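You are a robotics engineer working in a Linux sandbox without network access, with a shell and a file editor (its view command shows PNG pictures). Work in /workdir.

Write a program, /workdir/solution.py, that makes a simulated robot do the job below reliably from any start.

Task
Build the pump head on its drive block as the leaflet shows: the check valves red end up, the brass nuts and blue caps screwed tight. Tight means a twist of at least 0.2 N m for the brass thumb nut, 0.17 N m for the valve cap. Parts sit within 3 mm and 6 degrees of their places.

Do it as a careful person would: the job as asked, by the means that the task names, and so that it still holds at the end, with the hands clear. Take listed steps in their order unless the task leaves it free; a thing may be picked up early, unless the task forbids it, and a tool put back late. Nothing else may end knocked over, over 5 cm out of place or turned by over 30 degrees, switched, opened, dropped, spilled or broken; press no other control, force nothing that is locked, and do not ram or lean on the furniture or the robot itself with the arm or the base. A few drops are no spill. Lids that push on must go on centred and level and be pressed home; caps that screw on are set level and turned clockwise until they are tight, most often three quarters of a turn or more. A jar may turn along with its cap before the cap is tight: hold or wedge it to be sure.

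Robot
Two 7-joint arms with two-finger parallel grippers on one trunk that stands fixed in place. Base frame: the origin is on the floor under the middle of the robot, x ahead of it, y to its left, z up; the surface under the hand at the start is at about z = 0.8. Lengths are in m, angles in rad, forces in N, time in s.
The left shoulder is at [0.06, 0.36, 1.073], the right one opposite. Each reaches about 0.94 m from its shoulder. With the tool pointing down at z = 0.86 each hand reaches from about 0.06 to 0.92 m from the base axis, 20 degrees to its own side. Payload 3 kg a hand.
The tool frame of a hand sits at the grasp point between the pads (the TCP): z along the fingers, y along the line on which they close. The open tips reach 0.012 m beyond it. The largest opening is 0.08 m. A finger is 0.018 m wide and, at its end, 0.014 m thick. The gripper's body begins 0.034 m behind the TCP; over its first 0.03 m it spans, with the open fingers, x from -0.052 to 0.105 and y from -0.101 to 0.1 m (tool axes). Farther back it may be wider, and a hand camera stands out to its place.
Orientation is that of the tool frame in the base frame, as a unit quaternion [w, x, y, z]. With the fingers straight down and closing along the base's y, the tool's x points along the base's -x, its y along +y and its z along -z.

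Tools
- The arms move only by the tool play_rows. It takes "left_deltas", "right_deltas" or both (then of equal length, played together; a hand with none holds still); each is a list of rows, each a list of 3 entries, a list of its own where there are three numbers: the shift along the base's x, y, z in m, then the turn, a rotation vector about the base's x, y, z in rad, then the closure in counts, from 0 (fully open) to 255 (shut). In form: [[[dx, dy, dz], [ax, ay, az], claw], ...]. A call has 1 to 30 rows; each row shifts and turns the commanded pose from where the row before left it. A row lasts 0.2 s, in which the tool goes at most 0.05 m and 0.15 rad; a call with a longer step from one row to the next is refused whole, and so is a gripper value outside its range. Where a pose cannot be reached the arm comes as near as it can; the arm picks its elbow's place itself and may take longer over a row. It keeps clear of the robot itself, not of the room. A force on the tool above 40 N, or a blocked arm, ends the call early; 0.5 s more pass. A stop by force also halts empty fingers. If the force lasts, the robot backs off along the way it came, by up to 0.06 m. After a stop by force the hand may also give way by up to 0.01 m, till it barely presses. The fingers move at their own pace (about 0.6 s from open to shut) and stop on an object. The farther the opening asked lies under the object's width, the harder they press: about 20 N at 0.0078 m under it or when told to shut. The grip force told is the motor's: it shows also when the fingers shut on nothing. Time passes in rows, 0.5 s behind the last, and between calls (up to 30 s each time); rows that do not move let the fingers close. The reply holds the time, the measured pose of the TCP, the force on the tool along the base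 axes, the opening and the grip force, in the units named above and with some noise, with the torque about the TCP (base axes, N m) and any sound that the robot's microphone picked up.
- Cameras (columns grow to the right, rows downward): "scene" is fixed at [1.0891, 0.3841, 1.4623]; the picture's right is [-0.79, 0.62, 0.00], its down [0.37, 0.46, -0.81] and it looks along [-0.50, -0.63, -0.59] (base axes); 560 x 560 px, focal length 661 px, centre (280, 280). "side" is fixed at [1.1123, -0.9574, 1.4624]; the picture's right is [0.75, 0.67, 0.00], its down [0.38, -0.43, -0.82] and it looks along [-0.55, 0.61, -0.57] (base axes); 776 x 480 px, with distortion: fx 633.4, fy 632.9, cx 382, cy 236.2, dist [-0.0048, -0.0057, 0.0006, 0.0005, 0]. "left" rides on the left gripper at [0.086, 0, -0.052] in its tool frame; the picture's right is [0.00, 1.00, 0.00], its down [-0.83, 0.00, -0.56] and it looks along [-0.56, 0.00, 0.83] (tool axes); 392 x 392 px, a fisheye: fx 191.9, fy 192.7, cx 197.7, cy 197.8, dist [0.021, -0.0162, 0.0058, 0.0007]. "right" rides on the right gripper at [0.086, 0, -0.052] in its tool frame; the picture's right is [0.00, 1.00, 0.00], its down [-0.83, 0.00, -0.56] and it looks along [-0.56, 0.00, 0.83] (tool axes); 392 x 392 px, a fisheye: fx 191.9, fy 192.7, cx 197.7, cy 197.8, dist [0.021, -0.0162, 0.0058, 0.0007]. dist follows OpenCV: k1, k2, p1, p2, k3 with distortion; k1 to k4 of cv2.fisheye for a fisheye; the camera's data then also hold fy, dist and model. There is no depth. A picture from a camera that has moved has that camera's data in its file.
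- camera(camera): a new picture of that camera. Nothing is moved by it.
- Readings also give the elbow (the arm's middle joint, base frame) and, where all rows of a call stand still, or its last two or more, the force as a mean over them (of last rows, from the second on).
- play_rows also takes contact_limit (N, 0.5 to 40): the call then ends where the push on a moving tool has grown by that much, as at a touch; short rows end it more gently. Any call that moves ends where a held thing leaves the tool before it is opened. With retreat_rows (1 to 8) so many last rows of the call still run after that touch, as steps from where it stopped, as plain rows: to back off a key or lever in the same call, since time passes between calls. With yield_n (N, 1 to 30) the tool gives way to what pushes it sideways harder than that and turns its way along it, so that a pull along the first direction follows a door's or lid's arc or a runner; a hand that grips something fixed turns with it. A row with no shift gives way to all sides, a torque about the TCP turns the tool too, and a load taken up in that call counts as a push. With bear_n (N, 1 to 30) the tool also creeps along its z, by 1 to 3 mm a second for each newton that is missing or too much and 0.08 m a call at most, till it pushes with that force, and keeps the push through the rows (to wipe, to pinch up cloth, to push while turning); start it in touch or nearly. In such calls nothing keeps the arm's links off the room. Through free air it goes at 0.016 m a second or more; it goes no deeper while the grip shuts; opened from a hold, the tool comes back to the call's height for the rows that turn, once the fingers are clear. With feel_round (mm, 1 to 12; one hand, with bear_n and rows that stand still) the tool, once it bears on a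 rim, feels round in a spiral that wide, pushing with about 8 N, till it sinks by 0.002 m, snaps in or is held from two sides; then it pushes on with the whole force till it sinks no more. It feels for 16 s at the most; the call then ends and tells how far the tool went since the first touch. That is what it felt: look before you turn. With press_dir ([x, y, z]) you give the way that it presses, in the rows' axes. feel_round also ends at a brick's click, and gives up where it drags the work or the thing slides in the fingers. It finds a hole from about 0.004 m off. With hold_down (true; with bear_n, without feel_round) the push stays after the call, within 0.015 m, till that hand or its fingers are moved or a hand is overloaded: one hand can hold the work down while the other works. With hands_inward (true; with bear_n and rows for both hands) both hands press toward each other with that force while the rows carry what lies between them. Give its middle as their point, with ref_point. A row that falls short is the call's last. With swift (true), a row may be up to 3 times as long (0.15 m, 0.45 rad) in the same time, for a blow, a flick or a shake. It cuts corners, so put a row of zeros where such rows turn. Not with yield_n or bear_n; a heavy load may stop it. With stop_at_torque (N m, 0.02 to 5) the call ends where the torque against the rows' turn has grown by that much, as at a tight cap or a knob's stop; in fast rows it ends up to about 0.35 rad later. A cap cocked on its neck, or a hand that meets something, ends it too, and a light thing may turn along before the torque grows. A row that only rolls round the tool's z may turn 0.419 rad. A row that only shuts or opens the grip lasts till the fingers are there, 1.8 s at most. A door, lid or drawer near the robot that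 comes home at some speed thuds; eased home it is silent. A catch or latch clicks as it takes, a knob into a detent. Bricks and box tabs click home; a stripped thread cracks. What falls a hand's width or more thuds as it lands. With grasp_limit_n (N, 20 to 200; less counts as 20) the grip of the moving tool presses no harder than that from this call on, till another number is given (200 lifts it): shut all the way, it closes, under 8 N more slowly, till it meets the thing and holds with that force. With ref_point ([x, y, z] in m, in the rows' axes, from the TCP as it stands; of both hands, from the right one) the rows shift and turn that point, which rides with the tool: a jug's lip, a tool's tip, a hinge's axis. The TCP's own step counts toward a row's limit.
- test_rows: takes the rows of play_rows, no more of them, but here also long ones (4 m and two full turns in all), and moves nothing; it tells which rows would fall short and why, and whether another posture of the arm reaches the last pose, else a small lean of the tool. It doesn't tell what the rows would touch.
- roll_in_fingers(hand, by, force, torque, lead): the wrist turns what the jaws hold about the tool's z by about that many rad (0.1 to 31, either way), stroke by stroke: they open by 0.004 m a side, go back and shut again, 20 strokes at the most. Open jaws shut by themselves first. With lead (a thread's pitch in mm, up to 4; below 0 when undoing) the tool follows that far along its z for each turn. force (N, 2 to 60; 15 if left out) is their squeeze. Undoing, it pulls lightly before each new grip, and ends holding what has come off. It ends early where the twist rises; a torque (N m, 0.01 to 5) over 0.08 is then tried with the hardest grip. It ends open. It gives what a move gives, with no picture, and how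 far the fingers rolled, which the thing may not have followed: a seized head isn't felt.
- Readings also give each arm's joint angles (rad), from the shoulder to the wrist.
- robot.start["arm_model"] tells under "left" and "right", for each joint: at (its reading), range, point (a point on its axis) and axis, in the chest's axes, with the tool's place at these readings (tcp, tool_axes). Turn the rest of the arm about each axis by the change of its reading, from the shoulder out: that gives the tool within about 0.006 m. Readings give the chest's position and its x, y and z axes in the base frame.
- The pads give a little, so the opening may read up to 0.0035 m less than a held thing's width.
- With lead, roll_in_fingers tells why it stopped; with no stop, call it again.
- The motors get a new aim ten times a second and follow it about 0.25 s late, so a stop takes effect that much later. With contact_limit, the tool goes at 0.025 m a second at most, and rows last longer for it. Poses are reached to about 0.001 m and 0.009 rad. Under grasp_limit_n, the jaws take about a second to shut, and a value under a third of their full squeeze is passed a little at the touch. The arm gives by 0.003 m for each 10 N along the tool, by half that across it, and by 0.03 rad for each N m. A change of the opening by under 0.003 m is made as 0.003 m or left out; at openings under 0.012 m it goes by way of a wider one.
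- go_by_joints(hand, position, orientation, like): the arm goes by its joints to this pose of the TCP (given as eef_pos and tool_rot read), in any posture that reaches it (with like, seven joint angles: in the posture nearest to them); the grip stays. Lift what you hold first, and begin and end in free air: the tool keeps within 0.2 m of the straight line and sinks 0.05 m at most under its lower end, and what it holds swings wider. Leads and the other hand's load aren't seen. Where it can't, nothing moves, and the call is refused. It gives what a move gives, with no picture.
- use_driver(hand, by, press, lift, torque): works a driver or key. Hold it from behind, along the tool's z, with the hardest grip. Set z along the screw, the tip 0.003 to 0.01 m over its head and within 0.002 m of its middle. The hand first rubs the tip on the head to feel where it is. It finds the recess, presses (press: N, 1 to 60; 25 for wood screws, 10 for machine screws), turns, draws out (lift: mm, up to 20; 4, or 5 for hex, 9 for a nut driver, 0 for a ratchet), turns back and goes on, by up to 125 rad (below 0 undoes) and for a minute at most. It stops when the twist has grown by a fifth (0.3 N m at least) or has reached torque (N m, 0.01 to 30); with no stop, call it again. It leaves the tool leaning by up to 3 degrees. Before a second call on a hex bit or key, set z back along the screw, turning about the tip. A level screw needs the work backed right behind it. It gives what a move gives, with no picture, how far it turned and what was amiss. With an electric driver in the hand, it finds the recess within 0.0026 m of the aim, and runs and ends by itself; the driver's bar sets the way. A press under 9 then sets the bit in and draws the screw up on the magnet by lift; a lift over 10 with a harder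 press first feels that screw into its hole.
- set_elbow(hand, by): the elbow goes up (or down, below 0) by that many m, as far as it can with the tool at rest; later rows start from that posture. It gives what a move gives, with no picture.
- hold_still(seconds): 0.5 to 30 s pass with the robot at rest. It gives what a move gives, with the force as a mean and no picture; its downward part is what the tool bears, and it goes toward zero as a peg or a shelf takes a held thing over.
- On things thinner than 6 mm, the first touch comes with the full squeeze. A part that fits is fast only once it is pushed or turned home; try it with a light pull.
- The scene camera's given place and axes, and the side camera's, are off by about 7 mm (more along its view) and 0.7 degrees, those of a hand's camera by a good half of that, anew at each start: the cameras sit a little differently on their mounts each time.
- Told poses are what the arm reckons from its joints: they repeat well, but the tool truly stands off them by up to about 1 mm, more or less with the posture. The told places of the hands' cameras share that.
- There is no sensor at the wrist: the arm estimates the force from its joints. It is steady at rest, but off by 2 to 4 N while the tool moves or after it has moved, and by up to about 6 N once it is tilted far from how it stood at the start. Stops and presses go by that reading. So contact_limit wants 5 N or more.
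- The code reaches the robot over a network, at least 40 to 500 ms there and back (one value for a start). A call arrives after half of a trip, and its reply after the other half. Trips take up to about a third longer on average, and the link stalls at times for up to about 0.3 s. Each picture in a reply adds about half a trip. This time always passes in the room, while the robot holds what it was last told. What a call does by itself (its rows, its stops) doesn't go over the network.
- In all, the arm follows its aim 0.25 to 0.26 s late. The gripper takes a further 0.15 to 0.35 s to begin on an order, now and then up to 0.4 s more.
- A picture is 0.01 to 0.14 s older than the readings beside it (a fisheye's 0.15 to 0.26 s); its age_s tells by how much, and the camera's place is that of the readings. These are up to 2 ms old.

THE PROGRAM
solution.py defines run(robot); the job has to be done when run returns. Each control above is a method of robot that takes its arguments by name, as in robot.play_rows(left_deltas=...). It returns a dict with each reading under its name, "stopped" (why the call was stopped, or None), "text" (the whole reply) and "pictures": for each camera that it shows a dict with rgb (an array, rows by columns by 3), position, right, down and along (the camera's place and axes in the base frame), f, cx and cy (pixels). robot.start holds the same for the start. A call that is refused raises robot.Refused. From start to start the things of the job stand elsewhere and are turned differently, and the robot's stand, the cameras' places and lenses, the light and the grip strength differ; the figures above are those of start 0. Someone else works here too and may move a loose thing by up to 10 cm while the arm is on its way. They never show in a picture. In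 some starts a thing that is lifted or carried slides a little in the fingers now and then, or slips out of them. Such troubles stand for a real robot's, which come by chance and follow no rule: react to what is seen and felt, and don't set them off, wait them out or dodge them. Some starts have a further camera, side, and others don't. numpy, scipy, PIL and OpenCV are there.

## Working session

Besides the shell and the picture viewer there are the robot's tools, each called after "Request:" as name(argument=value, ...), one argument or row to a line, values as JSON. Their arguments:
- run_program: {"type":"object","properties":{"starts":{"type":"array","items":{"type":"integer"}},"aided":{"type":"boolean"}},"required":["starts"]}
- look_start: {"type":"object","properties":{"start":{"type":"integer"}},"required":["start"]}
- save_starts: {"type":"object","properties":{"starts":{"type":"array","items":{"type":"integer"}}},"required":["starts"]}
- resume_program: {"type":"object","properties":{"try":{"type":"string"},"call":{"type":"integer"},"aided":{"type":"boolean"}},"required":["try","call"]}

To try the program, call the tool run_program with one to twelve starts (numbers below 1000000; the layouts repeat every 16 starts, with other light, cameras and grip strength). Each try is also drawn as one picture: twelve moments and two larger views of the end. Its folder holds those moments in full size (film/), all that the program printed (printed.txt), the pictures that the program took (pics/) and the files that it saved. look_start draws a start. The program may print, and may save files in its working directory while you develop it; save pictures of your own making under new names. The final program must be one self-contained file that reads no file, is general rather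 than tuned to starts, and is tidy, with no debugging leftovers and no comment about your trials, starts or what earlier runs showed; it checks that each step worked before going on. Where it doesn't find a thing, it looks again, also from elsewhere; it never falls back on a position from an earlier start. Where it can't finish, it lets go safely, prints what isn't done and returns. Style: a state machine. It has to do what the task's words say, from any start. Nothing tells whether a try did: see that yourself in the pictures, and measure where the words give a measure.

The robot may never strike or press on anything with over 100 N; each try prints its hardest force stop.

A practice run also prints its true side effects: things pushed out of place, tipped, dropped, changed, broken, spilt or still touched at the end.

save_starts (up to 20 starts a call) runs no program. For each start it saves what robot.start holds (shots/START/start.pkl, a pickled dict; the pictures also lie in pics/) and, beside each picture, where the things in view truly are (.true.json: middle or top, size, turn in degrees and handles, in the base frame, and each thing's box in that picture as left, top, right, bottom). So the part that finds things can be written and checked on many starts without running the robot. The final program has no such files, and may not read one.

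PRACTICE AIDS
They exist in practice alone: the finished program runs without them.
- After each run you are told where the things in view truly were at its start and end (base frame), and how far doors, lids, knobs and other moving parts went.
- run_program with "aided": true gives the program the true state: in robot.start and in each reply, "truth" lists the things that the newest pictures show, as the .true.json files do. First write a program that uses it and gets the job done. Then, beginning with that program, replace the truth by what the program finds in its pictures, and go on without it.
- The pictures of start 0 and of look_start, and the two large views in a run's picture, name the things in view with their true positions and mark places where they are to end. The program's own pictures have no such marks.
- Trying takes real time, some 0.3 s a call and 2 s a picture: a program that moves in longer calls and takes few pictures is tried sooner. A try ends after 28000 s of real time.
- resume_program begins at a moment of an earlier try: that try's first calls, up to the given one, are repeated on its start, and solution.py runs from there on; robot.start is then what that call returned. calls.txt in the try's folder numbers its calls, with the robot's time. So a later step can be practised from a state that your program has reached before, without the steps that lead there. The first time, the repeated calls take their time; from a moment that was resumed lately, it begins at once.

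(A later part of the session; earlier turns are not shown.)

```bash
cd /workdir && cat src/35_scene.py src/50_plan.py
```

```text
# ---------------------------------------------------------------------------- what is known

STOCK = {PISTON_HOLDER: 1, VALVE_HOLDER: 1, PLATE: 1, HEAD: 1, CAP: 2, NUT: 2, LINK: 1, SEAL: 2,
         VALVE: 2, PISTON: 2}
POCKETS = {PISTON: (PISTON_HOLDER, (-0.075, -0.03, 0.03, 0.075)),
           VALVE: (VALVE_HOLDER, (-0.02, 0.02))}
POCKET_FLOOR = 0.006
FLAT_ON_BENCH = np.array([0.01, 0.01, 0.00001, 0.0001, 0.0001, 0.2])
CLOSE_UP = np.array([0.003, 0.003, 0.0005, 0.002, 0.002, 0.05])
SEEN = 0.42  # the rating from which a thing counts as seen
NOTHING = np.zeros((0, 3))


def overlap(a, b):
    """Whether two things claim the same room: the core of the smaller lies within the larger."""
    small, large = sorted((a, b), key=lambda thing: thing.shape.radius)
    if norm(small.middle - large.middle) > small.shape.radius + large.shape.radius:
        return False
    spokes = thinned(small.cloud()) - small.middle
    return large.contains(small.middle + np.vstack([0.2 * spokes, 0.6 * spokes])).any()


def around(point, distance):
    return point[:2] - distance, point[:2] + distance


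def within(area, point, margin=0.0):
    return (area[0] - margin < point[:2]).all() and (point[:2] < area[1] + margin).all()


def find_leaflet(views, area):
    finds = ranked(Find(support(thing, best_views(thing, views, [])), thing)
                   for _, thing in spot(LEAFLET, Chart(views, area), 5, reach=10))
    note("leaflet", finds)
    if not finds or finds[0].merit < 0.55:
        raise Trouble("the leaflet is not to be seen")
    return finds[0].thing


class Scene:
    """The things that have been found, with their poses."""

    def __init__(self):
        self.things = []
        self.astray = set()  # the kinds of which one has been lost from sight
        self.illusions = []  # finds that did not bear a closer look

    def all_of(self, shape):
        return [thing for thing in self.things if thing.shape is shape]

    @property
    def block(self):
        return self.all_of(BLOCK)[0]

    @property
    def leaflet(self):
        return self.all_of(LEAFLET)[0]

    def missing(self):
        return [shape for shape in STOCK if len(self.all_of(shape)) < STOCK[shape]]

    def others(self, *things):
        return [thing for thing in self.things if thing not in things and not thing.held]

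    def forget(self, thing):
        self.things.remove(thing)
        self.astray.add(thing.shape)

    def cloud(self, *but):
        return np.vstack([NOTHING] + [thing.cloud() for thing in self.others(*but)])

    def move(self, thing, pose):
        """Notes a new pose.  The fitted parts go along with the block."""
        for part in self.things:
            if part.fitted and thing.shape is BLOCK:
                part.pose = pose @ inverse(thing.pose) @ part.pose
        thing.pose = pose

    def measure(self, thing, views, spread=CLOSE_UP):
        """Refines a thing's pose.  Tells whether the views show it there."""
        shifts = [0 * UP] + [0.004 * way for way in heading(np.arange(6)) if spread[0] > 0.002]
        merit, found = ranked(try_guess(thing.shape, nudged(thing.pose, shift), views, self.others(thing), spread, 5.0)
                              for shift in shifts)[0]
        note("measure", thing, found, merit, views)
        if merit > SEEN:
            self.move(thing, levelled(found, thing.pose))
        return merit > SEEN

    def calibrate(self, block, views):
        """Corrects the cameras' mounts on the block.  Tells whether the views then agree."""
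        before = {view.mount: view.mount.error for view in views}
        trial = Thing(BLOCK, upright(*block.pose[:2, 3], BENCH, yaw_of(block.pose)))
        for reach in (9, 4):
            fit([trial], views, FLAT_ON_BENCH, reach, self.others(block), calibrate=True)
        merit = rating(trial, views, self.others(block))
        note("calibrate", merit, trial, views)
        if merit > SEEN:
            self.move(block, trial.pose)
        else:
            for mount, error in before.items():
                mount.correct(error - mount.error)
        return merit > SEEN

    def find_landmarks(self, views):
        """Finds the block and the leaflet, and roughly calibrates the cameras."""
        self.things = []
        finds = ranked(spot(BLOCK, Chart(views, WORK_AREA), 3, reach=8))
        block = next((thing for _, thing in finds if self.calibrate(thing, views)), None)
        if block is None:
            raise Trouble("the drive block is not to be seen")
        self.things = [block, find_leaflet(views, WORK_AREA)]

    def follow_block(self, views):
        """Finds the block again, near where it was."""
        block, before = self.block, self.block.pose
        finds = ranked(spot(BLOCK, Chart(views, around(block.middle, 0.25)), 3, reach=6))
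        note("block", finds)
        for _, found in finds:
            turned = found.pose[:3, 0] @ before[:3, 0] < 0
            self.move(block, found.pose @ upright(0, 0, 0, math.pi * turned))
            if self.measure(block, views):
                return
        self.move(block, before)

    def check_stock(self, views, area):
        """Follows the block if it has been moved, and forgets loose things that are gone."""
        for thing in self.others(self.leaflet):
            if thing.fitted or not within(area, thing.middle) or not best_views(thing, views, self.others()):
                continue
            if self.measure(thing, views):
                continue
            if thing.shape is BLOCK:
                self.follow_block(views)
            else:
                self.forget(thing)

    def in_pockets(self, shape, views):
        holder, pockets = POCKETS.get(shape, (None, ()))
        for thing, x in itertools.product(self.all_of(holder), pockets):
            guess = thing.pose @ frame((x, 0, POCKET_FLOOR))
            merit, found = try_guess(shape, guess, views, self.others(), CLOSE_UP)
            yield Find(merit, Thing(shape, levelled(found, guess)))

    def plausible(self, thing):
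        """Whether a thing would be free of the others, and borne by the bench or by one of them."""
        others, points = self.others(), thing.cloud()
        under = points[points[:, 2] < thing.floor + 0.002] - 0.004 * UP
        return not any(overlap(thing, other) for other in others) and (
            thing.floor < BENCH + 0.005 or any(other.contains(under).any() for other in others))

    def charts_for_falls(self, views, area):
        """Charts of the bench and of the flat tops on it, wherever a falling part can land."""
        yield Chart(views, area, [self.leaflet])
        for thing in self.others(self.leaflet):
            if thing.tilt < 0.1 and within(area, thing.middle, thing.shape.radius):
                for box in (solid for solid in thing.shape.solids if isinstance(solid, Box)):
                    points = apply(thing.pose, box.cloud())
                    low, high = points.min(0), points.max(0)
                    yield Chart(views, (low[:2] - 0.04, high[:2] + 0.04), [self.leaflet], high[2])

    def take_stock(self, views, area):
        """Looks in the views for what is missing, the larger things first."""
        bench = Chart(views, area, [self.block, self.leaflet])
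        for shape in self.missing():
            fell = shape in self.astray and len(shape.tilts) > 1
            charts = self.charts_for_falls(views, area) if fell else [bench]
            finds = [find for chart in charts for tilt in (shape.tilts if fell else [0.0])
                     for find in spot(shape, chart, STOCK[shape] + 2, tilt, admit=self.plausible)]
            finds = ranked(self.discounted(*find) for find in [*finds, *self.in_pockets(shape, views)])
            note("stock", shape, finds)
            for merit, found in finds:
                known = self.all_of(shape)
                if merit > SEEN and len(known) < STOCK[shape] and not any(
                        overlap(found, thing) for thing in known):
                    found.doubtful = fell
                    self.things.append(found)

    def discounted(self, merit, thing):
        doubts = sum(other.shape is thing.shape and overlap(other, thing) for other in self.illusions)
        return Find(merit * 0.75 ** doubts, thing)

# ---------------------------------------------------------------------------- planning

# How each kind of part is gripped and fitted, in the leaflet's order.  `width` lies between the
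# pads and `grip` is the height of the grasp point over the part's foot.  The finger tips can
# press on it at the height `top`, standing `tips` apart.  `places` lie along the block, on the
# `base` part.  The foot meets the base at the height `entry`, slides in as far as `stop` and
# ends at `seat`; a threaded part gets there along its `pitch`, and has to take a `twist`.
Fitting = namedtuple("Fitting", "shape width grip top tips places base entry stop seat pitch twist",
                     defaults=(0, 0))
BORES, STUDS = (-BORE_X, BORE_X), (-STUD_X, STUD_X)
FITTINGS = (
    Fitting(PISTON, 0.0138, 0.037, 0.066, 0.0, BORES, BLOCK, 0.05, 0.036, 0.026),
    Fitting(PLATE, 0.032, 0.022, 0.018, 0.013, (0,), BLOCK, 0.105, 0.0525, 0.05),
    Fitting(SEAL, 0.0138, 0.0138, 0.0088, 0.008, BORES, PLATE, 0.092, 0.069, 0.068),
    Fitting(HEAD, 0.032, 0.022, 0.028, 0.013, (0,), BLOCK, 0.105, 0.068, 0.068),
    Fitting(NUT, 0.0256, 0.016, 0.017, 0.016, STUDS, BLOCK, 0.105, 0.1018, 0.096, 0.001, 0.2),
    Fitting(VALVE, 0.0098, 0.026, 0.024, 0.0, BORES, HEAD, 0.11, 0.098, 0.096),
    Fitting(CAP, 0.0226, 0.024, 0.026, 0.013, BORES, HEAD, 0.12, 0.1084, 0.104, 0.0015, 0.17),
    Fitting(LINK, 0.063, 0.025, 0.0248, 0.055, (0,), HEAD, 0.13, 0.127, 0.122))
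# From what tilt off a resting pose, and from what height, a part that is let go settles in it.
LEEWAY = {PISTON: (0.16, 0.002), PLATE: (0.93, 0.02), SEAL: (0.6, 0.01), HEAD: (0.6, 0.032),
          NUT: (0.4, 0.008), VALVE: (0.2, 0.003), CAP: (0.35, 0.004), LINK: (0.06, 0.0015)}
LEANS = (0.0, 0.2, -0.2, 0.35, -0.35, 0.48, -0.48, -0.53, 0.58, -0.58, 0.7, 0.8, 0.9)
LEANING = tuple((lean, 0.0) for lean in LEANS)
SLANTS = tuple(itertools.product(LEANS, (0.0, 0.12, -0.12, 0.24, -0.24)))
PLUMB, NEAR_PLUMB = ((0.0, 0.0),), ((0.0, 0.0), (0.2, 0.0), (-0.2, 0.0))
ALL_ROUND = np.arange(24) * math.tau / 24
PLAY = 0.017  # how much wider than a part the fingers open
TURNING_PLAY = 0.007
PAD = 0.007  # how far beyond the grasp point the pads take hold
TIPS = 0.012  # how far the finger tips reach beyond it
SKIM = 0.0018  # how close the hand may come to what a part rests on
PLUG_WIDTH, ROD_WIDTH = 0.013, 0.005
PINCH_OPENING = 0.05
STROKE = 3.0  # the most that the wrist turns in one go

Grasp = namedtuple("Grasp", "cost arm stance hold width")
Spot = namedtuple("Spot", "pose stance")  # where a part comes to rest, and where the hand lets go


def near(cloud, point, distance):
    return cloud[norm(cloud[:, :2] - point[:2]) < distance]


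def turns_of(part):
    """The turns about its axis that leave a part looking the same."""
    if abs(part.pose[2, 2]) < 0.99:
        return np.zeros(1)
    return ALL_ROUND if part.shape.is_round else np.array([0, math.pi])


def over_floor(stance, opening, floor=BENCH):
    """The stance, raised if the hand would otherwise touch the floor."""
    return raised(stance, max(0.0, floor + SKIM - hand_floor(stance, opening)))


def handles(fitting, lying):
    """Where a part can be gripped: the pads' middle, the line on which they close, and the width."""
    shape, width, level = fitting.shape, fitting.width, fitting.grip - PAD
    if shape is LINK:
        yield from (((0, 0, level), line, width) for line in heading(ALL_ROUND[::12]))
        yield from (((x, 0, level), line, PLUG_WIDTH) for x in BORES for line in heading(ALL_ROUND))
        return
    if shape.is_round:
        across = [(level, width)] + [(0.012, width), (0.056, ROD_WIDTH)] * (lying and shape is PISTON)
        yield from (((0, 0, z), line, wide) for z, wide in across for line in heading(ALL_ROUND))
        offsets, length = (0, 0.004, 0.007), shape.height
    else:
        offsets, length = (0, 0.008, 0.02, 0.035) if shape is PLATE else (0, 0.006), shape.solids[0].high[2]
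    for x in sorted({sign * offset for offset in offsets for sign in BOTH}):
        yield from (((x, 0, length / 2), sign * UP, length) for sign in BOTH)
        if not shape.is_round:
            yield from (((x, 0, level), line, width) for line in heading(ALL_ROUND[6::12]))


def grasps(arm, part, fitting, slants):
    """The ways in which an arm can reach for a part and grip it, the plainest first.

    A grasp that is rolled tips the part as the pads close on it.
    """
    easy, floor, lying = arm.easy_yaw(part.middle), part.floor, abs(part.pose[2, 2]) < 0.8
    options = []
    for point, line, width in handles(fitting, lying):
        line = part.pose[:3, :3] @ line
        if abs(line[2]) < 0.1:
            yaw = math.atan2(line[1], line[0]) + math.pi / 2
            cost = 15 * math.dist(point, (0, 0, fitting.grip - PAD)) + 0.08 * abs(wrap(yaw - easy))
            options += [(cost + max(lean, -1.5 * lean) + 5 * abs(roll), point, yaw, lean, roll, width)
                        for lean, roll in slants]
    for cost, point, yaw, lean, roll, width in sorted(options):
        point = apply(part.pose, point)
        stance = over_floor(backed(stance_at(point, yaw, lean, roll), PAD), width + PLAY, floor)
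        tips = apply(pose_of(stance), [(x, 0, TIPS) for x in (-0.009, 0.009)])[:, 2].min()
        if tips < (point[2] - 0.002 if lying else floor + part.shape.height - 0.004):
            level = nudged(pose_of(stance), turn=-roll * pose_of(stance)[:3, 0],
                           about=apply(pose_of(stance), (0, 0, PAD)))
            yield Grasp(cost, arm, stance, inverse(level) @ part.pose, width)


def is_free(grasp, cloud, gap):
    """Whether the arm can come down into a grasp, with so much to spare."""
    arm, stance = grasp.arm, grasp.stance
    if arm.spare_reach(stance) < gap or arm.spare_reach(raised(stance, 0.07)) < gap:
        return False
    cloud = cloud[cloud[:, 2] > hand_floor(stance, grasp.width + PLAY) - SKIM + 0.0005]
    return all(arm.room(raised(stance, by), cloud, grasp.width + PLAY, False) > gap
               for by in (0, 0.02, 0.04, 0.06))


def way_to_lay(shape, grasp, tilt, care=1.0):
    """How to tip a gripped part and let it go on the bench, for it to settle at a tilt.

    Only the share `care` of the part's leeway is used.  Returns a Spot, or None.
    """
    tool = pose_of(grasp.stance)
    part = Thing(shape, tool @ grasp.hold)
    hinges = [unit(np.cross(UP, part.pose[:3, 2]))]
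    if part.tilt > 2.8:
        hinges = [sign * (tool[:3, 1] if shape.is_round else part.pose[:3, 0]) for sign in BOTH]
    slack, fall = care * np.array(LEEWAY[shape])
    whole = tilt - part.tilt
    angles = whole - math.copysign(1, whole) * np.linspace(0, min(slack, abs(whole)), 12)
    turns = Rotation.from_rotvec([angle * hinge for angle in angles for hinge in hinges])
    ups = turns.inv().apply(UP).T
    lowest = (part.cloud() @ ups).min(0)
    drops = lowest + SKIM - (apply(tool, hand_corners(grasp.width + PLAY)) @ ups).min(0)
    for best in np.flatnonzero(drops < fall)[:1]:
        move = frame((BENCH + max(drops[best], 0.0) - lowest[best]) * UP, turns[best].as_rotvec())
        return Spot(Thing(shape, move @ part.pose).resting(tilt).pose, stance_of(move @ tool))
    return None


def placings(arm, part, hold, cloud, opening, rise, yaw, gap=0.002):
    """The turns about its axis in which a held part can be put at its pose, those near `yaw` first."""
    stances = {turn: stance_of(part.pose @ upright(0, 0, 0, turn) @ inverse(hold)) for turn in turns_of(part)}
    for turn in sorted(stances, key=lambda t: abs(wrap(stances[t][3] - yaw))):
        way = [raised(stances[turn], by) for by in (0, rise / 3, rise)]
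        if (all(arm.spare_reach(stance) > gap for stance in way)
                and all(arm.room(stance, cloud, opening, False) > gap for stance in way)):
            yield turn


def side_gap(shape, pose, cloud):
    """The room around a shape that rests on the bench."""
    into = inverse(upright(*pose[:3, 3], yaw_of(pose)))
    own = apply(into @ pose, shape.cloud)[:, :2]
    return box_gap(apply(into, cloud)[:, :2], own.min(0), own.max(0)).min(initial=1.0)


def free_spots(part, builder, cloud, room):
    """Poses on the bench to which a part can be shifted and turned, in the builder's reach.

    The nearest come first, as far as they have `room` around them.
    """
    spots = grid_of(np.arange(0.44, 0.84, 0.02), np.arange(-0.6, 0.61, 0.02), [part.middle[2]])
    away = norm((spots - builder.shoulder)[:, :2])
    spots = spots[(away > 0.42) & (away < 0.77)]
    gaps = KDTree(cloud[:, :2]).query(spots[:, :2])[0]
    order = np.argsort(norm(spots - part.middle) + 2 * np.maximum(room - gaps, 0))
    count = {1: 12, 2: 6}.get(len(turns_of(part)), 1)
    turns = [(-1) ** k * ((k + 1) // 2) * math.pi / 6 for k in range(count)]
    for spot in spots[order][gaps[order] > 0.04]:
        for turn in turns:
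            pose = nudged(part.pose, spot - part.middle, turn * UP, part.middle)
            if side_gap(part.shape, pose, near(cloud, spot, 0.15)) > 0.025:
                yield pose


def clear_sector(arm, stance, sink, cloud, opening):
    """The headings between which the hand can turn on the spot while it sinks by so much."""
    def clear(yaw):
        turned = stance_at(stance[:3], yaw)
        return all(arm.spare_reach(s) > 0.001 and arm.room(s, cloud, opening, False) > 0.0015
                   for s in (turned, raised(turned, -sink)))

    low, high = ([stance[3], *itertools.takewhile(clear, stance[3] + sign * ALL_ROUND[1:])][-1]
                 for sign in BOTH)
    easy = stance[3] + wrap(arm.easy_yaw(stance[:3]) - stance[3])
    middle = min(max(easy, low + STROKE / 2), high - STROKE / 2)
    return max(low, middle - STROKE / 2), min(high, middle + STROKE / 2)


def touching(arm, point):
    """The least leaning stance in which the shut finger tips touch a point from above."""
    outward = bearing(arm.shoulder, point)
    for lean in np.arange(0.3, 0.91, 0.05):
        stance = stance_at(point - 0.002 * heading(outward) + 0.015 * UP, outward, lean)
        if min(arm.spare_reach(raised(stance, by)) for by in (-0.004, 0.06)) > 0.002:
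            return stance
    return None


def drag_way(arm, part, cloud):
    """The stances that draw a part toward the arm by its top, so that nothing is in the way."""
    body = part.shape.solids[0]
    points = apply(part.pose @ body.place, body.cloud())
    top = np.append(points.mean(0)[:2], points[:, 2].max())
    inward = bearing(top, arm.shoulder)
    for length, beyond, turn in grid_of((0.09, 0.07, 0.05), (0.008, 0), (0, 0.3, -0.3, 0.6, -0.6)):
        shifts = np.linspace(0, length, 10)[:, None] * heading(inward + turn)
        way = [touching(arm, top - beyond * heading(inward) + shift) for shift in shifts]
        if all(stance is not None and arm.room(stance, cloud, 0.0) > 0.004
               and side_gap(part.shape, nudged(part.pose, shift), cloud) > 0.012
               for stance, shift in zip(way, shifts)):
            return way
    raise Trouble(f"the {part.shape.name} cannot be drawn nearer")


def leaflet_track(home, offset):
    """The leaflet's pose when slid outward by so much: square to the bench, along its near edge."""
    share = min(1.0, offset / 0.2)
    askew = wrap(2 * yaw_of(home) - math.pi) / 2
    return nudged(home, (-0.05 * share, math.copysign(offset, home[1, 3]), 0), -share * askew * UP)


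def leaflet_way(arm, leaflet, home, offset, cloud):
    """The stances in which a hand that pinches the leaflet's inner edge slides it to an offset."""
    sheet = LEAFLET.solids[0]
    inner = -math.copysign(1, home[1, 0] * home[1, 3])
    offsets = np.linspace(abs(leaflet.pose[1, 3] - home[1, 3]), offset, 21)
    poses = [leaflet.pose] + [leaflet_track(home, by) for by in offsets[1:]]
    for slant, up, flip in grid_of((0.35, 0.5, 0.15), (-0.02, 0.01, -0.05, 0.04, 0.07), (1, -1)):
        fingers, closing = np.array([-inner * math.cos(slant), -math.sin(slant), 0]), flip * inner * UP
        pinch = frame((inner * (sheet.high[0] - 0.008), up, sheet.low[2] / 2))
        pinch[:3, :3] = np.column_stack([np.cross(closing, fingers), closing, fingers])
        way = [stance_of(pose @ sheet.place @ pinch) for pose in poses]
        if all(arm.spare_reach(stance) > 0.004 and arm.room(stance, cloud, PINCH_OPENING) > 0.012
               and hand_floor(stance, PINCH_OPENING) > BENCH + 0.012
               for stance in way + [backed(way[0], 0.05), backed(way[-1], 0.05)]):
            return way
    raise Trouble("the leaflet cannot be slid along")
```

```bash
cd /workdir && cat src/40_arm.py
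```

```text
# ---------------------------------------------------------------------------- the arms

FULL_OPENING = 0.08
UPPER_ARM, FOREARM, ELBOW_SET = 0.3266, 0.3928, 0.0825
WRIST_BACK, WRIST_ASIDE = 0.207, 0.088
LINK_RADIUS, ELBOW_RADIUS = 0.058, 0.088
HAND_BOXES = [(np.array(low), np.array(high)) for low, high in (
    ((-0.023, -0.102, -0.055), (0.023, 0.102, -0.034)),  # palm
    ((-0.032, -0.102, -0.155), (0.032, 0.102, -0.055)),  # body
    ((-0.053, -0.019, -0.083), (-0.03, 0.019, -0.045)),  # box at the back
    ((0.068, -0.016, -0.083), (0.106, 0.016, -0.046)),  # camera
    ((0.03, -0.008, -0.1), (0.07, 0.008, -0.068)))]  # camera stalk
CARRY_HEIGHT = BENCH + 0.06
HIGH = BENCH + 0.34
STIFFNESS = 3300  # N for each m that the arm gives along the tool


def pose_of(stance):
    """The tool's pose for a stance: x, y, z, the heading of its camera side, lean and roll.

    The fingers lean toward the camera side, about the line on which they close.
    """
    pose = frame(stance[:3])
    pose[:3, :3] = Rotation.from_euler("ZYX", stance[3:] * [1, -1, 1] + [0, 0, math.pi]).as_matrix()
    return pose


def stance_of(pose):
    yaw, pitch, roll = Rotation.from_matrix(pose[:3, :3]).as_euler("ZYX")
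    return np.append(pose[:3, 3], [yaw, -pitch, wrap(roll - math.pi)])


def stance_at(point, yaw, lean=0.0, roll=0.0):
    return np.append(point, [yaw, lean, roll])


def stance_with_eye(eye, yaw, lean):
    return stance_at(eye - apply(pose_of(stance_at((0, 0, 0), yaw, lean)), CAMERA_AT), yaw, lean)


def raised(stance, by):
    return stance + [0, 0, by, 0, 0, 0]


def backed(stance, by):
    """The stance drawn back along the fingers."""
    return np.append(apply(pose_of(stance), (0, 0, -by)), stance[3:])


def between(a, b, shift=0.04, turn=0.14):
    """Evenly spaced stances from just after a up to b."""
    yaw, lean, roll = np.abs(b - a)[3:]
    count = max(1, math.ceil(norm(b[:3] - a[:3]) / shift), math.ceil(math.hypot(yaw + roll, lean) / turn))
    return [a + (b - a) * (i + 1) / count for i in range(count)]


@functools.lru_cache(maxsize=50)
def hand_corners(opening):
    return np.vstack([grid_of(*zip(low, high)) for low, high in HAND_BOXES + finger_boxes(opening)])


def hand_floor(stance, opening):
    """The height of the hand's lowest point."""
    return apply(pose_of(stance), hand_corners(opening))[:, 2].min()


def box_gap(points, low, high):
    beyond = np.maximum(low - points, points - high)
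    return norm(np.maximum(beyond, 0)) + np.minimum(beyond.max(-1), 0)


def line_gap(points, a, b):
    along = np.clip((points - a) @ (b - a) / ((b - a) @ (b - a)), 0, 1)
    return norm(points - a - along[:, None] * (b - a))


class Arm:
    """One arm: its reach, its room to move, its moves, its grip and its camera."""

    def __init__(self, robot, side, readings):
        self.robot, self.side, self.readings = robot, side, readings
        model = robot.start["arm_model"][side]
        self.shoulder = np.add(robot.start["chest position"], model["point"][0])
        self.outward = math.copysign(1, self.shoulder[1])
        sign = math.copysign(1, np.dot(model["axis"][6], model["tool_axes"][2]))
        self.roll_range = sorted(sign * limit for limit in model["range"][6])
        self.mount = Mount()
        self.aim = self.pose
        self.claw = 0
        self.held, self.hold = None, None

    # Readings

    def reading(self, name):
        return self.readings[f"{self.side}_{name}"]

    @property
    def pose(self):
        turn = Rotation.from_quat(np.roll(self.reading("tool_rot"), -1))
        return frame(self.reading("eef_pos"), turn.as_rotvec())

    @property
    def stance(self):
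        return stance_of(self.aim)

    @property
    def opening(self):
        return self.reading("grip_width")

    @property
    def grips(self):
        """Whether the fingers press on something between them."""
        return self.opening > 0.002 and self.reading("gripper_force") > 5

    @property
    def force(self):
        return np.array(self.reading("force"))

    @property
    def push(self):
        """The force with which the tool bears down."""
        return self.force[2]

    def call(self, control, **arguments):
        reply = getattr(self.robot, control)(**arguments)
        self.readings.update(reply)
        if self.held:
            self.held.pose = self.pose @ self.hold
            if not self.grips:
                raise Trouble(f"the {self.held.shape.name} has left the fingers")
        return reply

    def look(self):
        picture = self.call("camera", camera=self.side)["pictures"][self.side]
        return View(picture, self.mount, self.pose, self.opening, self.held)

    def viewpoint(self, target, cloud, yaw, lean, slant, distance, yaw_cost=0.5):
        """The clear stance nearest to a wish: to see `target` from so far, at such a slant."""
        grid = grid_of(yaw + np.arange(-12, 12) * math.tau / 24, {lean, -0.25, 0.0, 0.3, 0.6},
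                       {slant, -0.6, -0.3, 0.0, 0.3, 0.6, 0.9}, distance * np.array([1, 1.2, 1.5, 1.9, 2.4]))
        off_centre = grid[:, 2] + grid[:, 1] - CAMERA_SLANT
        grid = grid[(off_centre > -0.68) & (off_centre < 0.35)]
        cost = np.abs(grid - [yaw, lean, slant, distance]) @ [yaw_cost, 1.0, 1.0, 1.5 / distance]
        for yaw, lean, slant, distance in grid[np.argsort(cost)]:
            eye = target + distance * (math.sin(slant) * heading(yaw) + math.cos(slant) * UP)
            if norm(eye - self.shoulder) < 1.0:
                stance = stance_with_eye(eye, yaw, lean)
                if self.can_take(stance, cloud, 0.085):
                    return stance
        return None

    # Reach and room

    def posture(self, pose):
        """Wrist, elbow, stretch to spare and the wrist's angle to spare, with the elbow up."""
        axis = pose[:3, 2]
        hub = pose[:3, 3] - WRIST_BACK * axis
        inward = back = unit(self.shoulder - hub)
        for _ in range(3):
            aside = back + 0.6 * inward
            aside = unit(aside - (aside @ axis) * axis)
            wrist = hub + WRIST_ASIDE * aside
            span = math.dist(wrist, self.shoulder)
            ahead = (wrist - self.shoulder) / span
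            above = unit(UP - ahead[2] * ahead)
            out = (span ** 2 + UPPER_ARM ** 2 - FOREARM ** 2) / (2 * span)
            elbow = self.shoulder + out * ahead + math.sqrt(max(UPPER_ARM ** 2 - out ** 2, 0)) * above
            back = unit(elbow + ELBOW_SET * above - wrist)
        low, high = self.roll_range
        roll = math.atan2(-aside @ pose[:3, 1], aside @ pose[:3, 0])
        bend = math.atan2(back @ aside, -back @ axis)
        return (wrist, elbow, min(UPPER_ARM + FOREARM - span, span - 0.24),
                min((high - low) / 2 - abs(wrap(roll - (high + low) / 2)), bend + 0.3))

    def easy_yaw(self, point):
        """The heading of the camera side with which the wrist is in the middle of its range."""
        return bearing(point, self.shoulder) - sum(self.roll_range) / 2

    def turn_to(self, yaw):
        """How far the upright tool has to turn to a heading, the way round that the wrist allows."""
        easy = self.easy_yaw(self.stance[:3])
        return wrap(yaw - easy) - wrap(self.stance[3] - easy)

    def spare_reach(self, stance):
        """How much farther the arm could stretch here; below 0 where it can't take the stance."""
        _, _, stretch, angle = self.posture(pose_of(stance))
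        return stretch if angle > 0.12 else -1.0

    def room(self, stance, cloud, opening, load=True):
        """The least gap from the arm (and its load) to a cloud of points."""
        pose = pose_of(stance)
        low, high = np.array(HAND_BOXES + finger_boxes(opening)).transpose(1, 0, 2)
        local = (cloud - pose[:3, 3]) @ pose[:3, :3]
        local = local[box_gap(local, low.min(0), high.max(0)) < (0.07 if self.held else 0.02)]
        gaps = [box_gap(local[:, None], low, high).min(initial=0.02)]
        if self.held and load:
            shape, inside = self.held.shape, apply(inverse(self.hold), local)
            gaps.append(box_gap(inside, shape.low, shape.high).min(initial=0.03) - 0.01)
        wrist, elbow, _, _ = self.posture(pose)
        tall = cloud[cloud[:, 2] > min(wrist[2], pose[2, 3] - 0.15 * pose[2, 2]) - 0.1]
        cheek = wrist - self.outward * 0.09 * unit(np.cross(pose[:3, 2], wrist - pose[:3, 3]))
        for a, b in ((apply(pose, (0, 0, -0.15)), apply(pose, (0, 0, -0.24))),
                     (wrist, cheek), (cheek, elbow), ((wrist + elbow) / 2, elbow)):
            gaps.append(line_gap(tall, a, b).min(initial=1.0) - LINK_RADIUS)
        across = 0.05 * unit(np.cross(UP, elbow - self.shoulder))
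        for a, b in ((elbow - across, elbow + across), (self.shoulder + 0.12 * UP, elbow)):
            gaps.append(line_gap(tall, a, b).min(initial=1.0) - ELBOW_RADIUS)
        return min(gaps)

    def is_clear(self, stance, cloud, gap, over_bench=0.011):
        return (hand_floor(stance, self.opening) > BENCH + over_bench
                and self.room(stance, cloud, self.opening) > gap)

    def can_take(self, stance, cloud, over_bench=0.012):
        return self.spare_reach(stance) > 0.004 and self.is_clear(stance, cloud, 0.012, over_bench)

    def holding(self, part, hold, width):
        """A stand-in for this arm with a part in its fingers, to plan with."""
        arm = copy.copy(self)
        arm.readings = {**self.readings, f"{self.side}_grip_width": width}
        arm.held, arm.hold = part, hold
        return arm

    def lowest_point(self, stance):
        """The height of the finger tips, or of the load's underside."""
        tips = stance[2] - 0.015
        if not self.held:
            return tips
        return min(tips, apply(pose_of(stance) @ self.hold, self.held.shape.cloud)[:, 2].min())

    # Moves

    def rows(self, stances):
        poses = [self.aim] + [pose_of(stance) for stance in stances]
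        return {f"{self.side}_deltas": [
            [(b[:3, 3] - a[:3, 3]).tolist(), turn_between(a, b).tolist(), self.claw]
            for a, b in zip(poses, poses[1:])]}

    def play(self, stances, **options):
        """Plays rows through the stances.  Returns why the robot stopped early, or None."""
        for first in range(0, len(stances), 30):
            batch = stances[first:first + 30]
            reply = self.call("play_rows", **self.rows(batch), **options)
            if reply["stopped"] or "out of reach" in reply["text"]:
                self.aim = self.pose
                return reply["stopped"] or "out of reach"
            self.aim = pose_of(batch[-1])
        return None

    def glide(self, stances):
        """Goes through stances in free air, and comes to rest at the last."""
        for _ in range(3):
            stop = self.play(stances + stances[-1:] * 2)
            if stop:
                raise Trouble(f"the {self.side} arm did not get through ({stop})")
            if norm(self.pose[:3, 3] - stances[-1][:3]) < 0.002:
                return
            self.aim = self.pose
            stances = self.line_to(stances[-1])
        raise Trouble(f"the {self.side} arm fell short")

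    def line_to(self, goal, step=0.02):
        start = self.stance
        return between(start, np.append(goal[:3], start[3:] + wrap(goal[3:] - start[3:])), step)

    def lifted(self, stance, height):
        """The stance raised to carry its load over the bench, and on to a height if in reach."""
        stance = raised(stance, max(0.0, CARRY_HEIGHT - self.lowest_point(stance)))
        while stance[2] < height and self.spare_reach(raised(stance, 0.01)) > 0.002:
            stance = raised(stance, 0.01)
        return stance

    def routes(self, start, goal):
        """Ways to a goal, the plainest first: up, across (perhaps by a further point) and down."""
        turn = wrap(goal[3] - start[3])
        middle = (start[:2] + goal[:2]) / 2
        inward = unit(self.shoulder[:2] - middle)
        detours = [middle + inward * a + inward[::-1] * [b, -b] for a, b in (
            (0, 0), (0.1, 0), (-0.1, 0), (0.1, 0.15), (0.1, -0.15), (-0.15, 0.15), (-0.15, -0.15))]
        for height in BENCH + np.array([0, 0.1, 0.13, 0.16, 0.2, 0.25, 0.3, 0.35, 0.4]):
            ends = [(self.lifted(start, height), self.lifted(end, height), end) for end in (
                goal + [0, 0, 0, start[3] + by - goal[3], 0, 0]
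                for by in (turn, turn - math.copysign(math.tau, turn)))]
            yield from ends
            if height > BENCH + 0.15:
                for (first, last, end), detour, share in itertools.product(ends, detours, (1, 0, 0.5)):
                    turned = (first + share * (last - first))[3:]
                    yield first, np.concatenate([detour, [height], turned]), last, end

    def clear_ways(self, start, goal, cloud, most=None):
        """The routes to a goal that are within reach and clear of the cloud, row by row."""
        for first, *further, end in itertools.islice(self.routes(start, goal), most):
            legs = zip([first] + further, further)
            across = [first] + [s for a, b in legs for s in between(a, b, 0.02, 0.1)]
            upward = between(start, first, 0.02)[1:] + between(across[-1], end, 0.02)
            if (all(self.spare_reach(s) > 0.001 for s in across + upward)
                    and all(self.is_clear(s, cloud, 0.01) for s in across)
                    and all(self.room(s, cloud, self.opening, False) > 0 for s in upward)):
                corners, way = [start, first] + further + [end], []
                for a, b in zip(corners, corners[1:]):
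                    if norm(b - a) > 1e-4:
                        brisk = norm((b - a)[:2]) > 1e-4 and not self.held
                        way += between(a, b, 0.04 if brisk else 0.024) + [b]
                yield way or [end]

    def try_travel(self, goal, cloud):
        """Goes to a stance by a clear way.  Tells whether there was one."""
        for way in itertools.islice(self.clear_ways(self.stance, goal, cloud), 12):
            if "every row is in reach" in self.robot.test_rows(**self.rows(thinned(np.array(way), 30)))["text"]:
                self.glide(way)
                sag = self.posture(self.pose)[1][2] - self.reading("elbow")[2]
                if sag > 0.04:
                    self.call("set_elbow", hand=self.side, by=float(sag))
                return True
        return False

    def travel(self, goal, cloud):
        if not self.try_travel(goal, cloud):
            raise Trouble(f"the {self.side} arm has no clear way")

    def settle(self, goal):
        """Trims the pose in free air.  The arm ignores tiny steps, so each goes by a small hop."""
        target = pose_of(goal)
        self.play(self.line_to(goal))
        for _ in range(3):
            miss, twist = self.pose[:3, 3] - goal[:3], turn_between(target, self.pose)
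            if norm(miss * [1, 1, 0.4]) < 0.0005 and norm(twist * [0.5, 0.5, 1]) < 0.004:
                return
            self.aim = nudged(target, 0.7 * miss, 0.7 * twist)
            self.play([goal + [0, 0, 0.003, 0.02, 0, 0], goal])

    def feel_toward(self, goal, step=0.004, limit=7):
        """Goes straight to a stance close by, till it touches.  Returns how far it fell short."""
        short = norm(self.pose[:3, 3] - goal[:3])
        for attempt in range(4):
            stop = self.play(self.line_to(goal, step), contact_limit=limit)
            before, short = short, norm(self.pose[:3, 3] - goal[:3])
            if not stop or short < 0.0015 or (attempt and short > before - 0.001):
                break
            step = 0.002
        return short

    def feel_round(self):
        """Bears down lightly and feels for the hole under the load."""
        stop = self.play([self.stance] * 3, bear_n=8, press_dir=[0, 0, -1], feel_round=3)
        self.aim = self.pose if stop else nudged(self.pose, -UP * max(0.0, self.push) / STIFFNESS)

    def press(self, force):
        """Goes down step by step till it bears with about that force, giving way to the side."""
        unloaded = self.force
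        for _ in range(10):
            missing = min(force - self.push, 12)
            if missing < 2.5:
                return
            aside = 0.6 * (self.force - unloaded)[:2] * (self.push > 5)
            if self.play([self.stance + np.array([*aside, -missing, 0, 0, 0]) / STIFFNESS]):
                break
        raise Trouble(f"the {self.side} hand could not press as it should")

    def rise(self, by):
        self.glide(between(self.stance, raised(self.stance, by), 0.015))

    def roll_by(self, angle, lift=0.0, step=0.35, **options):
        """Turns the upright tool on the spot.  Tells whether a twist stopped it."""
        stop = self.play(between(self.stance, self.stance + [0, 0, lift, angle, 0, 0], turn=step), **options)
        if stop and "torque" not in stop:
            raise Trouble(f"the {self.side} wrist did not get round ({stop})")
        return bool(stop)

    def roll_to(self, goal):
        """Turns the empty hand on the spot and then shifts it a little, to a stance."""
        self.roll_by(self.turn_to(goal[3]))
        if norm(self.pose[:3, 3] - self.aim[:3, 3]) > 0.0012:
            self.aim = self.pose
        self.play(self.line_to(goal, 0.01))

    def open_to(self, opening):
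        self.claw = int(np.clip(round(255 * (1 - opening / FULL_OPENING)), 0, 255))
        self.play([self.stance])

    def open_wide(self, cloud):
        """Opens the fingers all the way, at a height where they have the room."""
        if self.claw:
            by = next((by for by in np.arange(0, 0.2, 0.01)
                       if self.room(raised(self.stance, by), cloud, FULL_OPENING) > 0.005), 0.2)
            if by:
                self.rise(by)
            self.open_to(FULL_OPENING)

    def take(self, part, hold):
        self.held, self.hold, part.held = part, hold, True

    def give_up(self):
        """Notes that the load is no longer carried."""
        if self.held:
            self.held.held, self.held = False, None

    def release(self, opening):
        self.give_up()
        self.open_to(opening)
```

```bash
cd /workdir && sed -n 1,340p src/60_job.py
```

```text
# ---------------------------------------------------------------------------- the job

ON_BLOCK = np.array([0.0006, 0.0006, 0.0004, 0.001, 0.001, 0.007])
SEATED = np.array([0.001, 0.001, 0.003, 0.002, 0.002, 0.01])
IN_HAND = np.array([0.0002, 0.0006, 0.0002, 0.002, 0.004, 0.003])
SLID = np.array([0.0003, 0.0006, 0.002, 0.002, 0.004, 0.003])
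SWUNG = np.array([0.0003, 0.0006, 0.002, 0.002, 0.05, 0.003])
BASE_PLAY = 0.0005
OVERHEAD = 0.13
ASIDE = 0.4  # how far the leaflet is slid out of the way
MOST_TRIES, MOST_ROUNDS = 24, 6

# Places of the left camera over the bench (mirrored for the right one), high up and lower down.
HIGH_LOOKS = ((0.45, 0.5, math.pi), (0.45, 0.15, math.pi), (0.72, 0.15, -1.57), (0.72, 0.5, -1.57))
LOW_LOOKS = ((0.48, 0.1), (0.66, 0.1), (0.85, 0.1), (0.85, 0.33), (0.66, 0.33), (0.48, 0.33),
             (0.52, 0.56), (0.78, 0.56))
# Looks at the block: heading against the way out from the shoulder, lean, slant and distance.
BLOCK_LOOKS = ((-1.57, 0, 0.55, 0.17), (3.14, 0, 0.55, 0.17), (3.14, 0.4, 0, 0.17),
               (3.14, -0.3, 0.8, 0.2), (1.57, 0, 0, 0.14), (1.57, 0, 0.55, 0.17))


def find_slide(shape, hold, down, views):
    """The pose that best explains the views, of a part that may have slid down between the pads.

    A part that is not round may also have swung about them.
    """
    finds = []
    for by, swing in grid_of((0.002, 0.005, 0.008), (0,) if shape.is_round else (-0.12, 0, 0.12)):
        thing = Thing(shape, nudged(hold, by * down, (0, swing, 0), PAD * UP))
        fit([thing], views, SLID if shape.is_round else SWUNG, 4)
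        finds.append(Find(support(thing, views), thing))
    return ranked(finds)[0]


class Job:
    """The state machine.  Each state is a method that returns the next state."""

    def __init__(self, robot):
        self.robot = robot
        readings = dict(robot.start)
        self.arms = [Arm(robot, side, readings) for side in ("left", "right")]
        self.arm = self.builder = None
        self.scene = Scene()
        self.survey_views = []
        self.steps = [(fitting, x) for fitting in FITTINGS for x in fitting.places]
        self.fitting = self.x = self.part = self.grasp = self.spot = self.turn = self.facing = None
        self.lost_at = self.leaflet_home = None
        self.offset = np.zeros(3)
        self.gaps = []
        self.tries = 0

    def run(self):
        state = self.survey
        while state:
            try:
                state = state()
            except (Trouble, self.robot.Refused) as trouble:
                print(f"{state.__name__}: {trouble}")
                self.tries += 1
                state = self.recover
            if state and self.tries > MOST_TRIES:
                state = self.finish

    # Where things belong

    def place_at(self, height, turn=0.0):
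        """The pose of the present part over its place, with its foot so high on the block."""
        return nudged(self.scene.block.pose @ upright(self.x, 0, height, turn), self.offset)

    def holding_at(self, pose):
        return stance_of(pose @ inverse(self.arm.hold))

    def foot_height(self):
        return self.part.pose[2, 3] - self.scene.block.pose[2, 3]

    # Looking

    def nearest_arm(self, point):
        return min(self.arms, key=lambda arm: norm(arm.shoulder - point))

    def use(self, arm):
        """Makes this the working arm, with the other one out of its way."""
        if self.arm not in (arm, None):
            self.park(self.arm)
        self.arm = arm

    def park(self, arm):
        side = math.copysign(0.55, arm.shoulder[1])
        arm.travel(stance_at((0.46, side, HIGH + 0.04), math.pi), self.scene.cloud())

    def look_at(self, target, yaw=None, lean=0.3, slant=0.0, distance=0.24):
        """A view of a point, from as near to the wish as the arm can get; none if it can't."""
        arm, cloud = self.arm, self.scene.cloud()
        wish = (arm.stance[3], lean, slant, distance, 0.1) if yaw is None else (yaw, lean, slant, distance)
        stance = arm.viewpoint(target, cloud, *wish)
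        return [arm.look()] if stance is not None and arm.try_travel(stance, cloud) else []

    def views_about(self, stance):
        """Views from both sides of a stance and then from the stance itself, where the arm ends."""
        arm, cloud = self.arm, self.scene.cloud()
        while not arm.is_clear(stance, cloud, 0.011, 0.012) and stance[2] < HIGH:
            stance = raised(stance, 0.005)
        ahead, aside = heading(stance[3] + np.array([0, math.pi / 2]))
        views = []
        for a, b, c in ((-0.06, 0.04, 0), (-0.06, -0.04, 0), (-0.06, 0, 0.02), (0, 0.06, 0),
                        (0, -0.06, 0), (0.04, 0.04, 0), (0.04, -0.04, 0), (0, 0, 0.05)):
            other = np.append(stance[:3] + a * ahead + b * aside + c * UP, stance[3:])
            if len(views) < 2 and arm.can_take(other, cloud) and arm.try_travel(other, cloud):
                views.append(self.look())
        arm.travel(stance, cloud)
        return views + [self.look()]

    def look(self):
        """A view from where the arm stands, with a check on any load."""
        view = self.arm.look()
        if self.arm.held:
            self.check_hold(view)
        return view

    def check_hold(self, view):
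        """Makes sure that the part is still in the fingers, and follows it if it has slid."""
        arm = self.arm
        if abs(arm.opening - self.grasp.width) > 0.0035:
            raise Trouble(f"the {self.part.shape.name} is not in the fingers")
        views = [view.in_hand()]
        kept = Thing(self.part.shape, arm.hold)
        fit([kept], views, IN_HAND, reach=3)
        note("hold", kept, views)
        merit, slid = find_slide(self.part.shape, arm.hold, -arm.pose[2, :3], views)
        note("slide", merit, slid, kept, views)
        moved = norm(apply(slid.pose, slid.shape.cloud) - kept.cloud()).max()
        if merit < support(kept, views) + 0.1 or moved < 0.0015:
            return kept.pose
        print(f"the {self.part.shape.name} has slid in the fingers")
        arm.hold = slid.pose
        self.part.pose = arm.pose @ arm.hold
        return slid.pose

    def lose(self, thing):
        print(f"the {thing.shape.name} is not where it was")
        self.lost_at = thing.middle
        self.tries += 1
        return self.search

    # Planning

    def ways_to_fit(self, hold, gap=0.002):
        fitting, builder = self.fitting, self.builder
        return placings(builder, Thing(fitting.shape, self.place_at(fitting.stop)), hold,
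                        self.scene.cloud(self.part), fitting.width + 0.009, OVERHEAD - fitting.stop,
                        builder.easy_yaw(self.scene.block.middle), gap)

    def direct_grasp(self, part, cloud, slants, gap):
        """The plainest grasp from which the builder can fit a standing part, or None."""
        for grasp in grasps(self.builder, part, self.fitting, slants) if part.tilt < 0.05 else ():
            if (grasp.cost < 0.5 and grasp.width == self.fitting.width and is_free(grasp, cloud, gap)
                    and next(self.ways_to_fit(grasp.hold), None) is not None):
                return grasp
        return None

    def grasps_to_lay(self, arm, part, cloud, tilt, care, gap):
        """The free grasps from which an arm can lay a part on the bench at a tilt."""
        options = grasps(arm, part, self.fitting, SLANTS if part.tilt < 0.05 else LEANING)
        return (grasp for grasp in options
                if way_to_lay(part.shape, grasp, tilt, care) and is_free(grasp, cloud, gap))

    def is_handy(self, part, cloud):
        """Whether the builder could fit a part from its pose, or else raise it by a quarter turn."""
        if part.tilt < 0.05:
            return self.direct_grasp(part, cloud, PLUMB, 0.01) is not None
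        tilt = LYING if part.tilt > 2.8 else 0.0
        return any(self.grasps_to_lay(self.builder, part, cloud, tilt, 1.0, 0.01))

    def find_spot(self, grasp, tilt, care=1.0):
        """A handy spot of the bench to which a grasp can bring the part, at a tilt; or None."""
        shape, cloud = self.fitting.shape, self.scene.cloud(self.part)
        way = way_to_lay(shape, grasp, tilt, care)
        if way is None:
            return None
        arm, hold = grasp.arm.holding(self.part, grasp.hold, grasp.width), inverse(pose_of(way.stance)) @ way.pose
        room = 0.07 if tilt == 0 and abs(way.stance[4]) < 0.6 else 0.12
        free = itertools.islice(free_spots(Thing(shape, way.pose), self.builder, cloud, room), 400)
        poses = (pose @ upright(0, 0, 0, turn) for pose in free for turn in itertools.islice(
            placings(arm, Thing(shape, pose), hold, cloud, grasp.width + PLAY, 0.07, grasp.stance[3], 0.008), 1))
        handy = (pose for pose in itertools.islice(poses, 150) if self.is_handy(Thing(shape, pose), cloud))
        for pose in itertools.islice(handy, 0, 40, 4):
            spot = Spot(pose, stance_of(pose @ inverse(hold)))
            if next(arm.clear_ways(grasp.stance, spot.stance, cloud, 12), None):
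                return spot
        return None

    def plan_shift(self, tilt, care, gap):
        """Looks for a grasp and a spot with which to lay the part down at a tilt.  Tells if it found them."""
        cloud = self.scene.cloud()
        options = [grasp for arm in self.arms for grasp in itertools.islice(
            self.grasps_to_lay(arm, self.part, cloud, tilt, care, gap), 4)]
        for self.grasp in sorted(options, key=lambda g: g.cost + 0.3 * (g.arm is not self.builder)):
            self.spot = self.find_spot(self.grasp, tilt, care)
            if self.spot:
                return True
        return False

    # States: finding the things

    def survey(self):
        """Looks over the bench from high up, for the block and the leaflet."""
        self.arm, self.survey_views = None, []
        for arm in self.arms:
            arm.rise(arm.lifted(arm.stance, HIGH)[2] - arm.stance[2])
            self.park(arm)
        shift = 0.05 * heading(2.4 * self.tries) * bool(self.tries)
        for arm in self.arms:
            self.use(arm)
            side = math.copysign(1, arm.shoulder[1])
            for x, y, yaw in HIGH_LOOKS:
                stance = stance_with_eye(shift + (x, side * y, 0), side * yaw, 0.3)
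                if arm.try_travel(raised(stance, HIGH - stance[2]), NOTHING):
                    self.survey_views.append(arm.look())
        self.scene.find_landmarks(self.survey_views)
        return self.calibrate

    def calibrate(self):
        """Looks at the block from all round with each camera."""
        block = self.scene.block
        self.survey_views = []
        for arm in reversed(self.arms):
            self.use(arm)
            top = apply(block.pose, (0, 0, 0.05))
            outward = bearing(arm.shoulder, top)
            views = [view for yaw, *wish in BLOCK_LOOKS for view in self.look_at(top, outward + yaw, *wish)]
            if len(views) < 3 or not self.scene.calibrate(block, views):
                raise Trouble(f"the {arm.side} camera does not agree with the drive block")
            self.survey_views += views
        self.builder = self.nearest_arm(block.middle)
        return self.sweep

    def sweep(self):
        """Looks over the whole bench from lower down, and takes stock of the parts."""
        views, self.survey_views = self.survey_views, []
        shift = 0.05 * heading(2.4 * self.tries) * bool(self.tries)
        for arm in sorted(self.arms, key=lambda arm: arm is not self.arm):
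            self.use(arm)
            arm.open_wide(self.scene.cloud())
            for x, y in LOW_LOOKS:
                views += self.look_at(shift + (x, math.copysign(y, arm.shoulder[1]), BENCH))
        self.scene.check_stock(views, WORK_AREA)
        self.scene.take_stock(views, WORK_AREA)
        if self.scene.missing() and self.tries < 2:
            self.tries += 1
            return self.sweep
        return self.choose

    def search(self):
        """Looks around the place where something went astray."""
        centre = np.append(self.lost_at[:2], BENCH)
        if not self.arm.held:
            if norm(centre - self.arm.shoulder) > 0.9:
                self.use(self.nearest_arm(centre))
            self.arm.open_wide(self.scene.cloud())
        views = self.look_at(centre, distance=0.2)
        for angle in np.arange(4) * math.pi / 2 + 0.8 * self.tries:
            views += self.look_at(centre + 0.08 * heading(angle), distance=0.2)
        self.scene.check_stock(views, around(centre, 0.12))
        self.scene.take_stock(views, around(centre, 0.2))
        return self.choose

    def examine(self):
        """Looks from all round at a part that may have fallen, to be sure of it and of how it lies."""
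        part = self.part
        self.use(self.nearest_arm(part.middle))
        self.arm.open_wide(self.scene.cloud())
        views = [view for yaw in yaw_of(part.pose) + ALL_ROUND[::6]
                 for view in self.look_at(part.middle, yaw, 0.0, 0.55, 0.16)]
        self.scene.forget(part)
        known = list(self.scene.things)
        self.scene.take_stock(views, around(part.middle, 0.03 + part.shape.radius))
        found = [thing for thing in self.scene.others(*known) if thing.shape is part.shape]
        for thing in found:
            thing.doubtful = norm(thing.middle - part.middle) > 0.03
        if all(thing.doubtful for thing in found):
            self.scene.illusions.append(part)
            return self.lose(part)
        return self.choose

    # States: fetching a part

    def choose(self):
        """Goes on with the present step, or takes up the next."""
        if not self.steps:
            return self.return_leaflet if self.leaflet_offset() > 0.02 else self.finish
        if self.arm.held:
            return self.carry
        if self.part and self.part.fitted:
            return self.inspect
        self.fitting, self.x = self.steps[0]
        for self.part in self.loose_parts():
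            if self.part.doubtful:
                return self.examine
        if self.loose_parts():
            return self.plan
        print(f"no {self.fitting.shape.name} is known")
        self.tries += 3
        return self.sweep

    def loose_parts(self):
        """The parts of the present kind that are yet to be fitted, the handiest first."""
        loose = [thing for thing in self.scene.all_of(self.fitting.shape) if not thing.fitted]
        return sorted(loose, key=lambda thing: norm(thing.middle - self.scene.block.middle))

    def plan(self):
        """Finds a grasp from which a part can be fitted, else one to stand it up or bring it nearer."""
        cloud, self.spot = self.scene.cloud(), None
        for self.part in self.loose_parts():
            self.grasp = self.direct_grasp(self.part, cloud, PLUMB if self.fitting.pitch else NEAR_PLUMB, 0.004)
            if self.grasp:
                return self.approach
        for self.part in self.loose_parts():
            tilts = [tilt for tilt in (0.0, LYING, OVERTURNED) if tilt < self.part.tilt + 0.4]
            if any(self.plan_shift(tilt, care, gap)
                   for gap in (0.003, 0.001) for tilt in tilts for care in (0.4, 1.0)):
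                return self.approach
        in_the_way = norm(self.scene.leaflet.middle - self.builder.shoulder) < 0.55
        return self.move_leaflet if in_the_way and self.leaflet_offset() < ASIDE / 2 else self.drag

    def approach(self):
        """Goes over the part and measures it from close by."""
        self.use(self.grasp.arm)
        self.arm.open_wide(self.scene.cloud())
        part, before = self.part, self.part.pose
        views = self.views_about(raised(self.grasp.stance, 0.055))
        if not self.scene.measure(part, views):
            return self.lose(part)
        self.grasp = self.grasp._replace(
            stance=stance_of(part.pose @ inverse(before) @ pose_of(self.grasp.stance)))
        return self.pick

    def pick(self):
        """Grips the part and lifts it."""
        arm, part, (_, _, stance, hold, width) = self.arm, self.part, self.grasp
```

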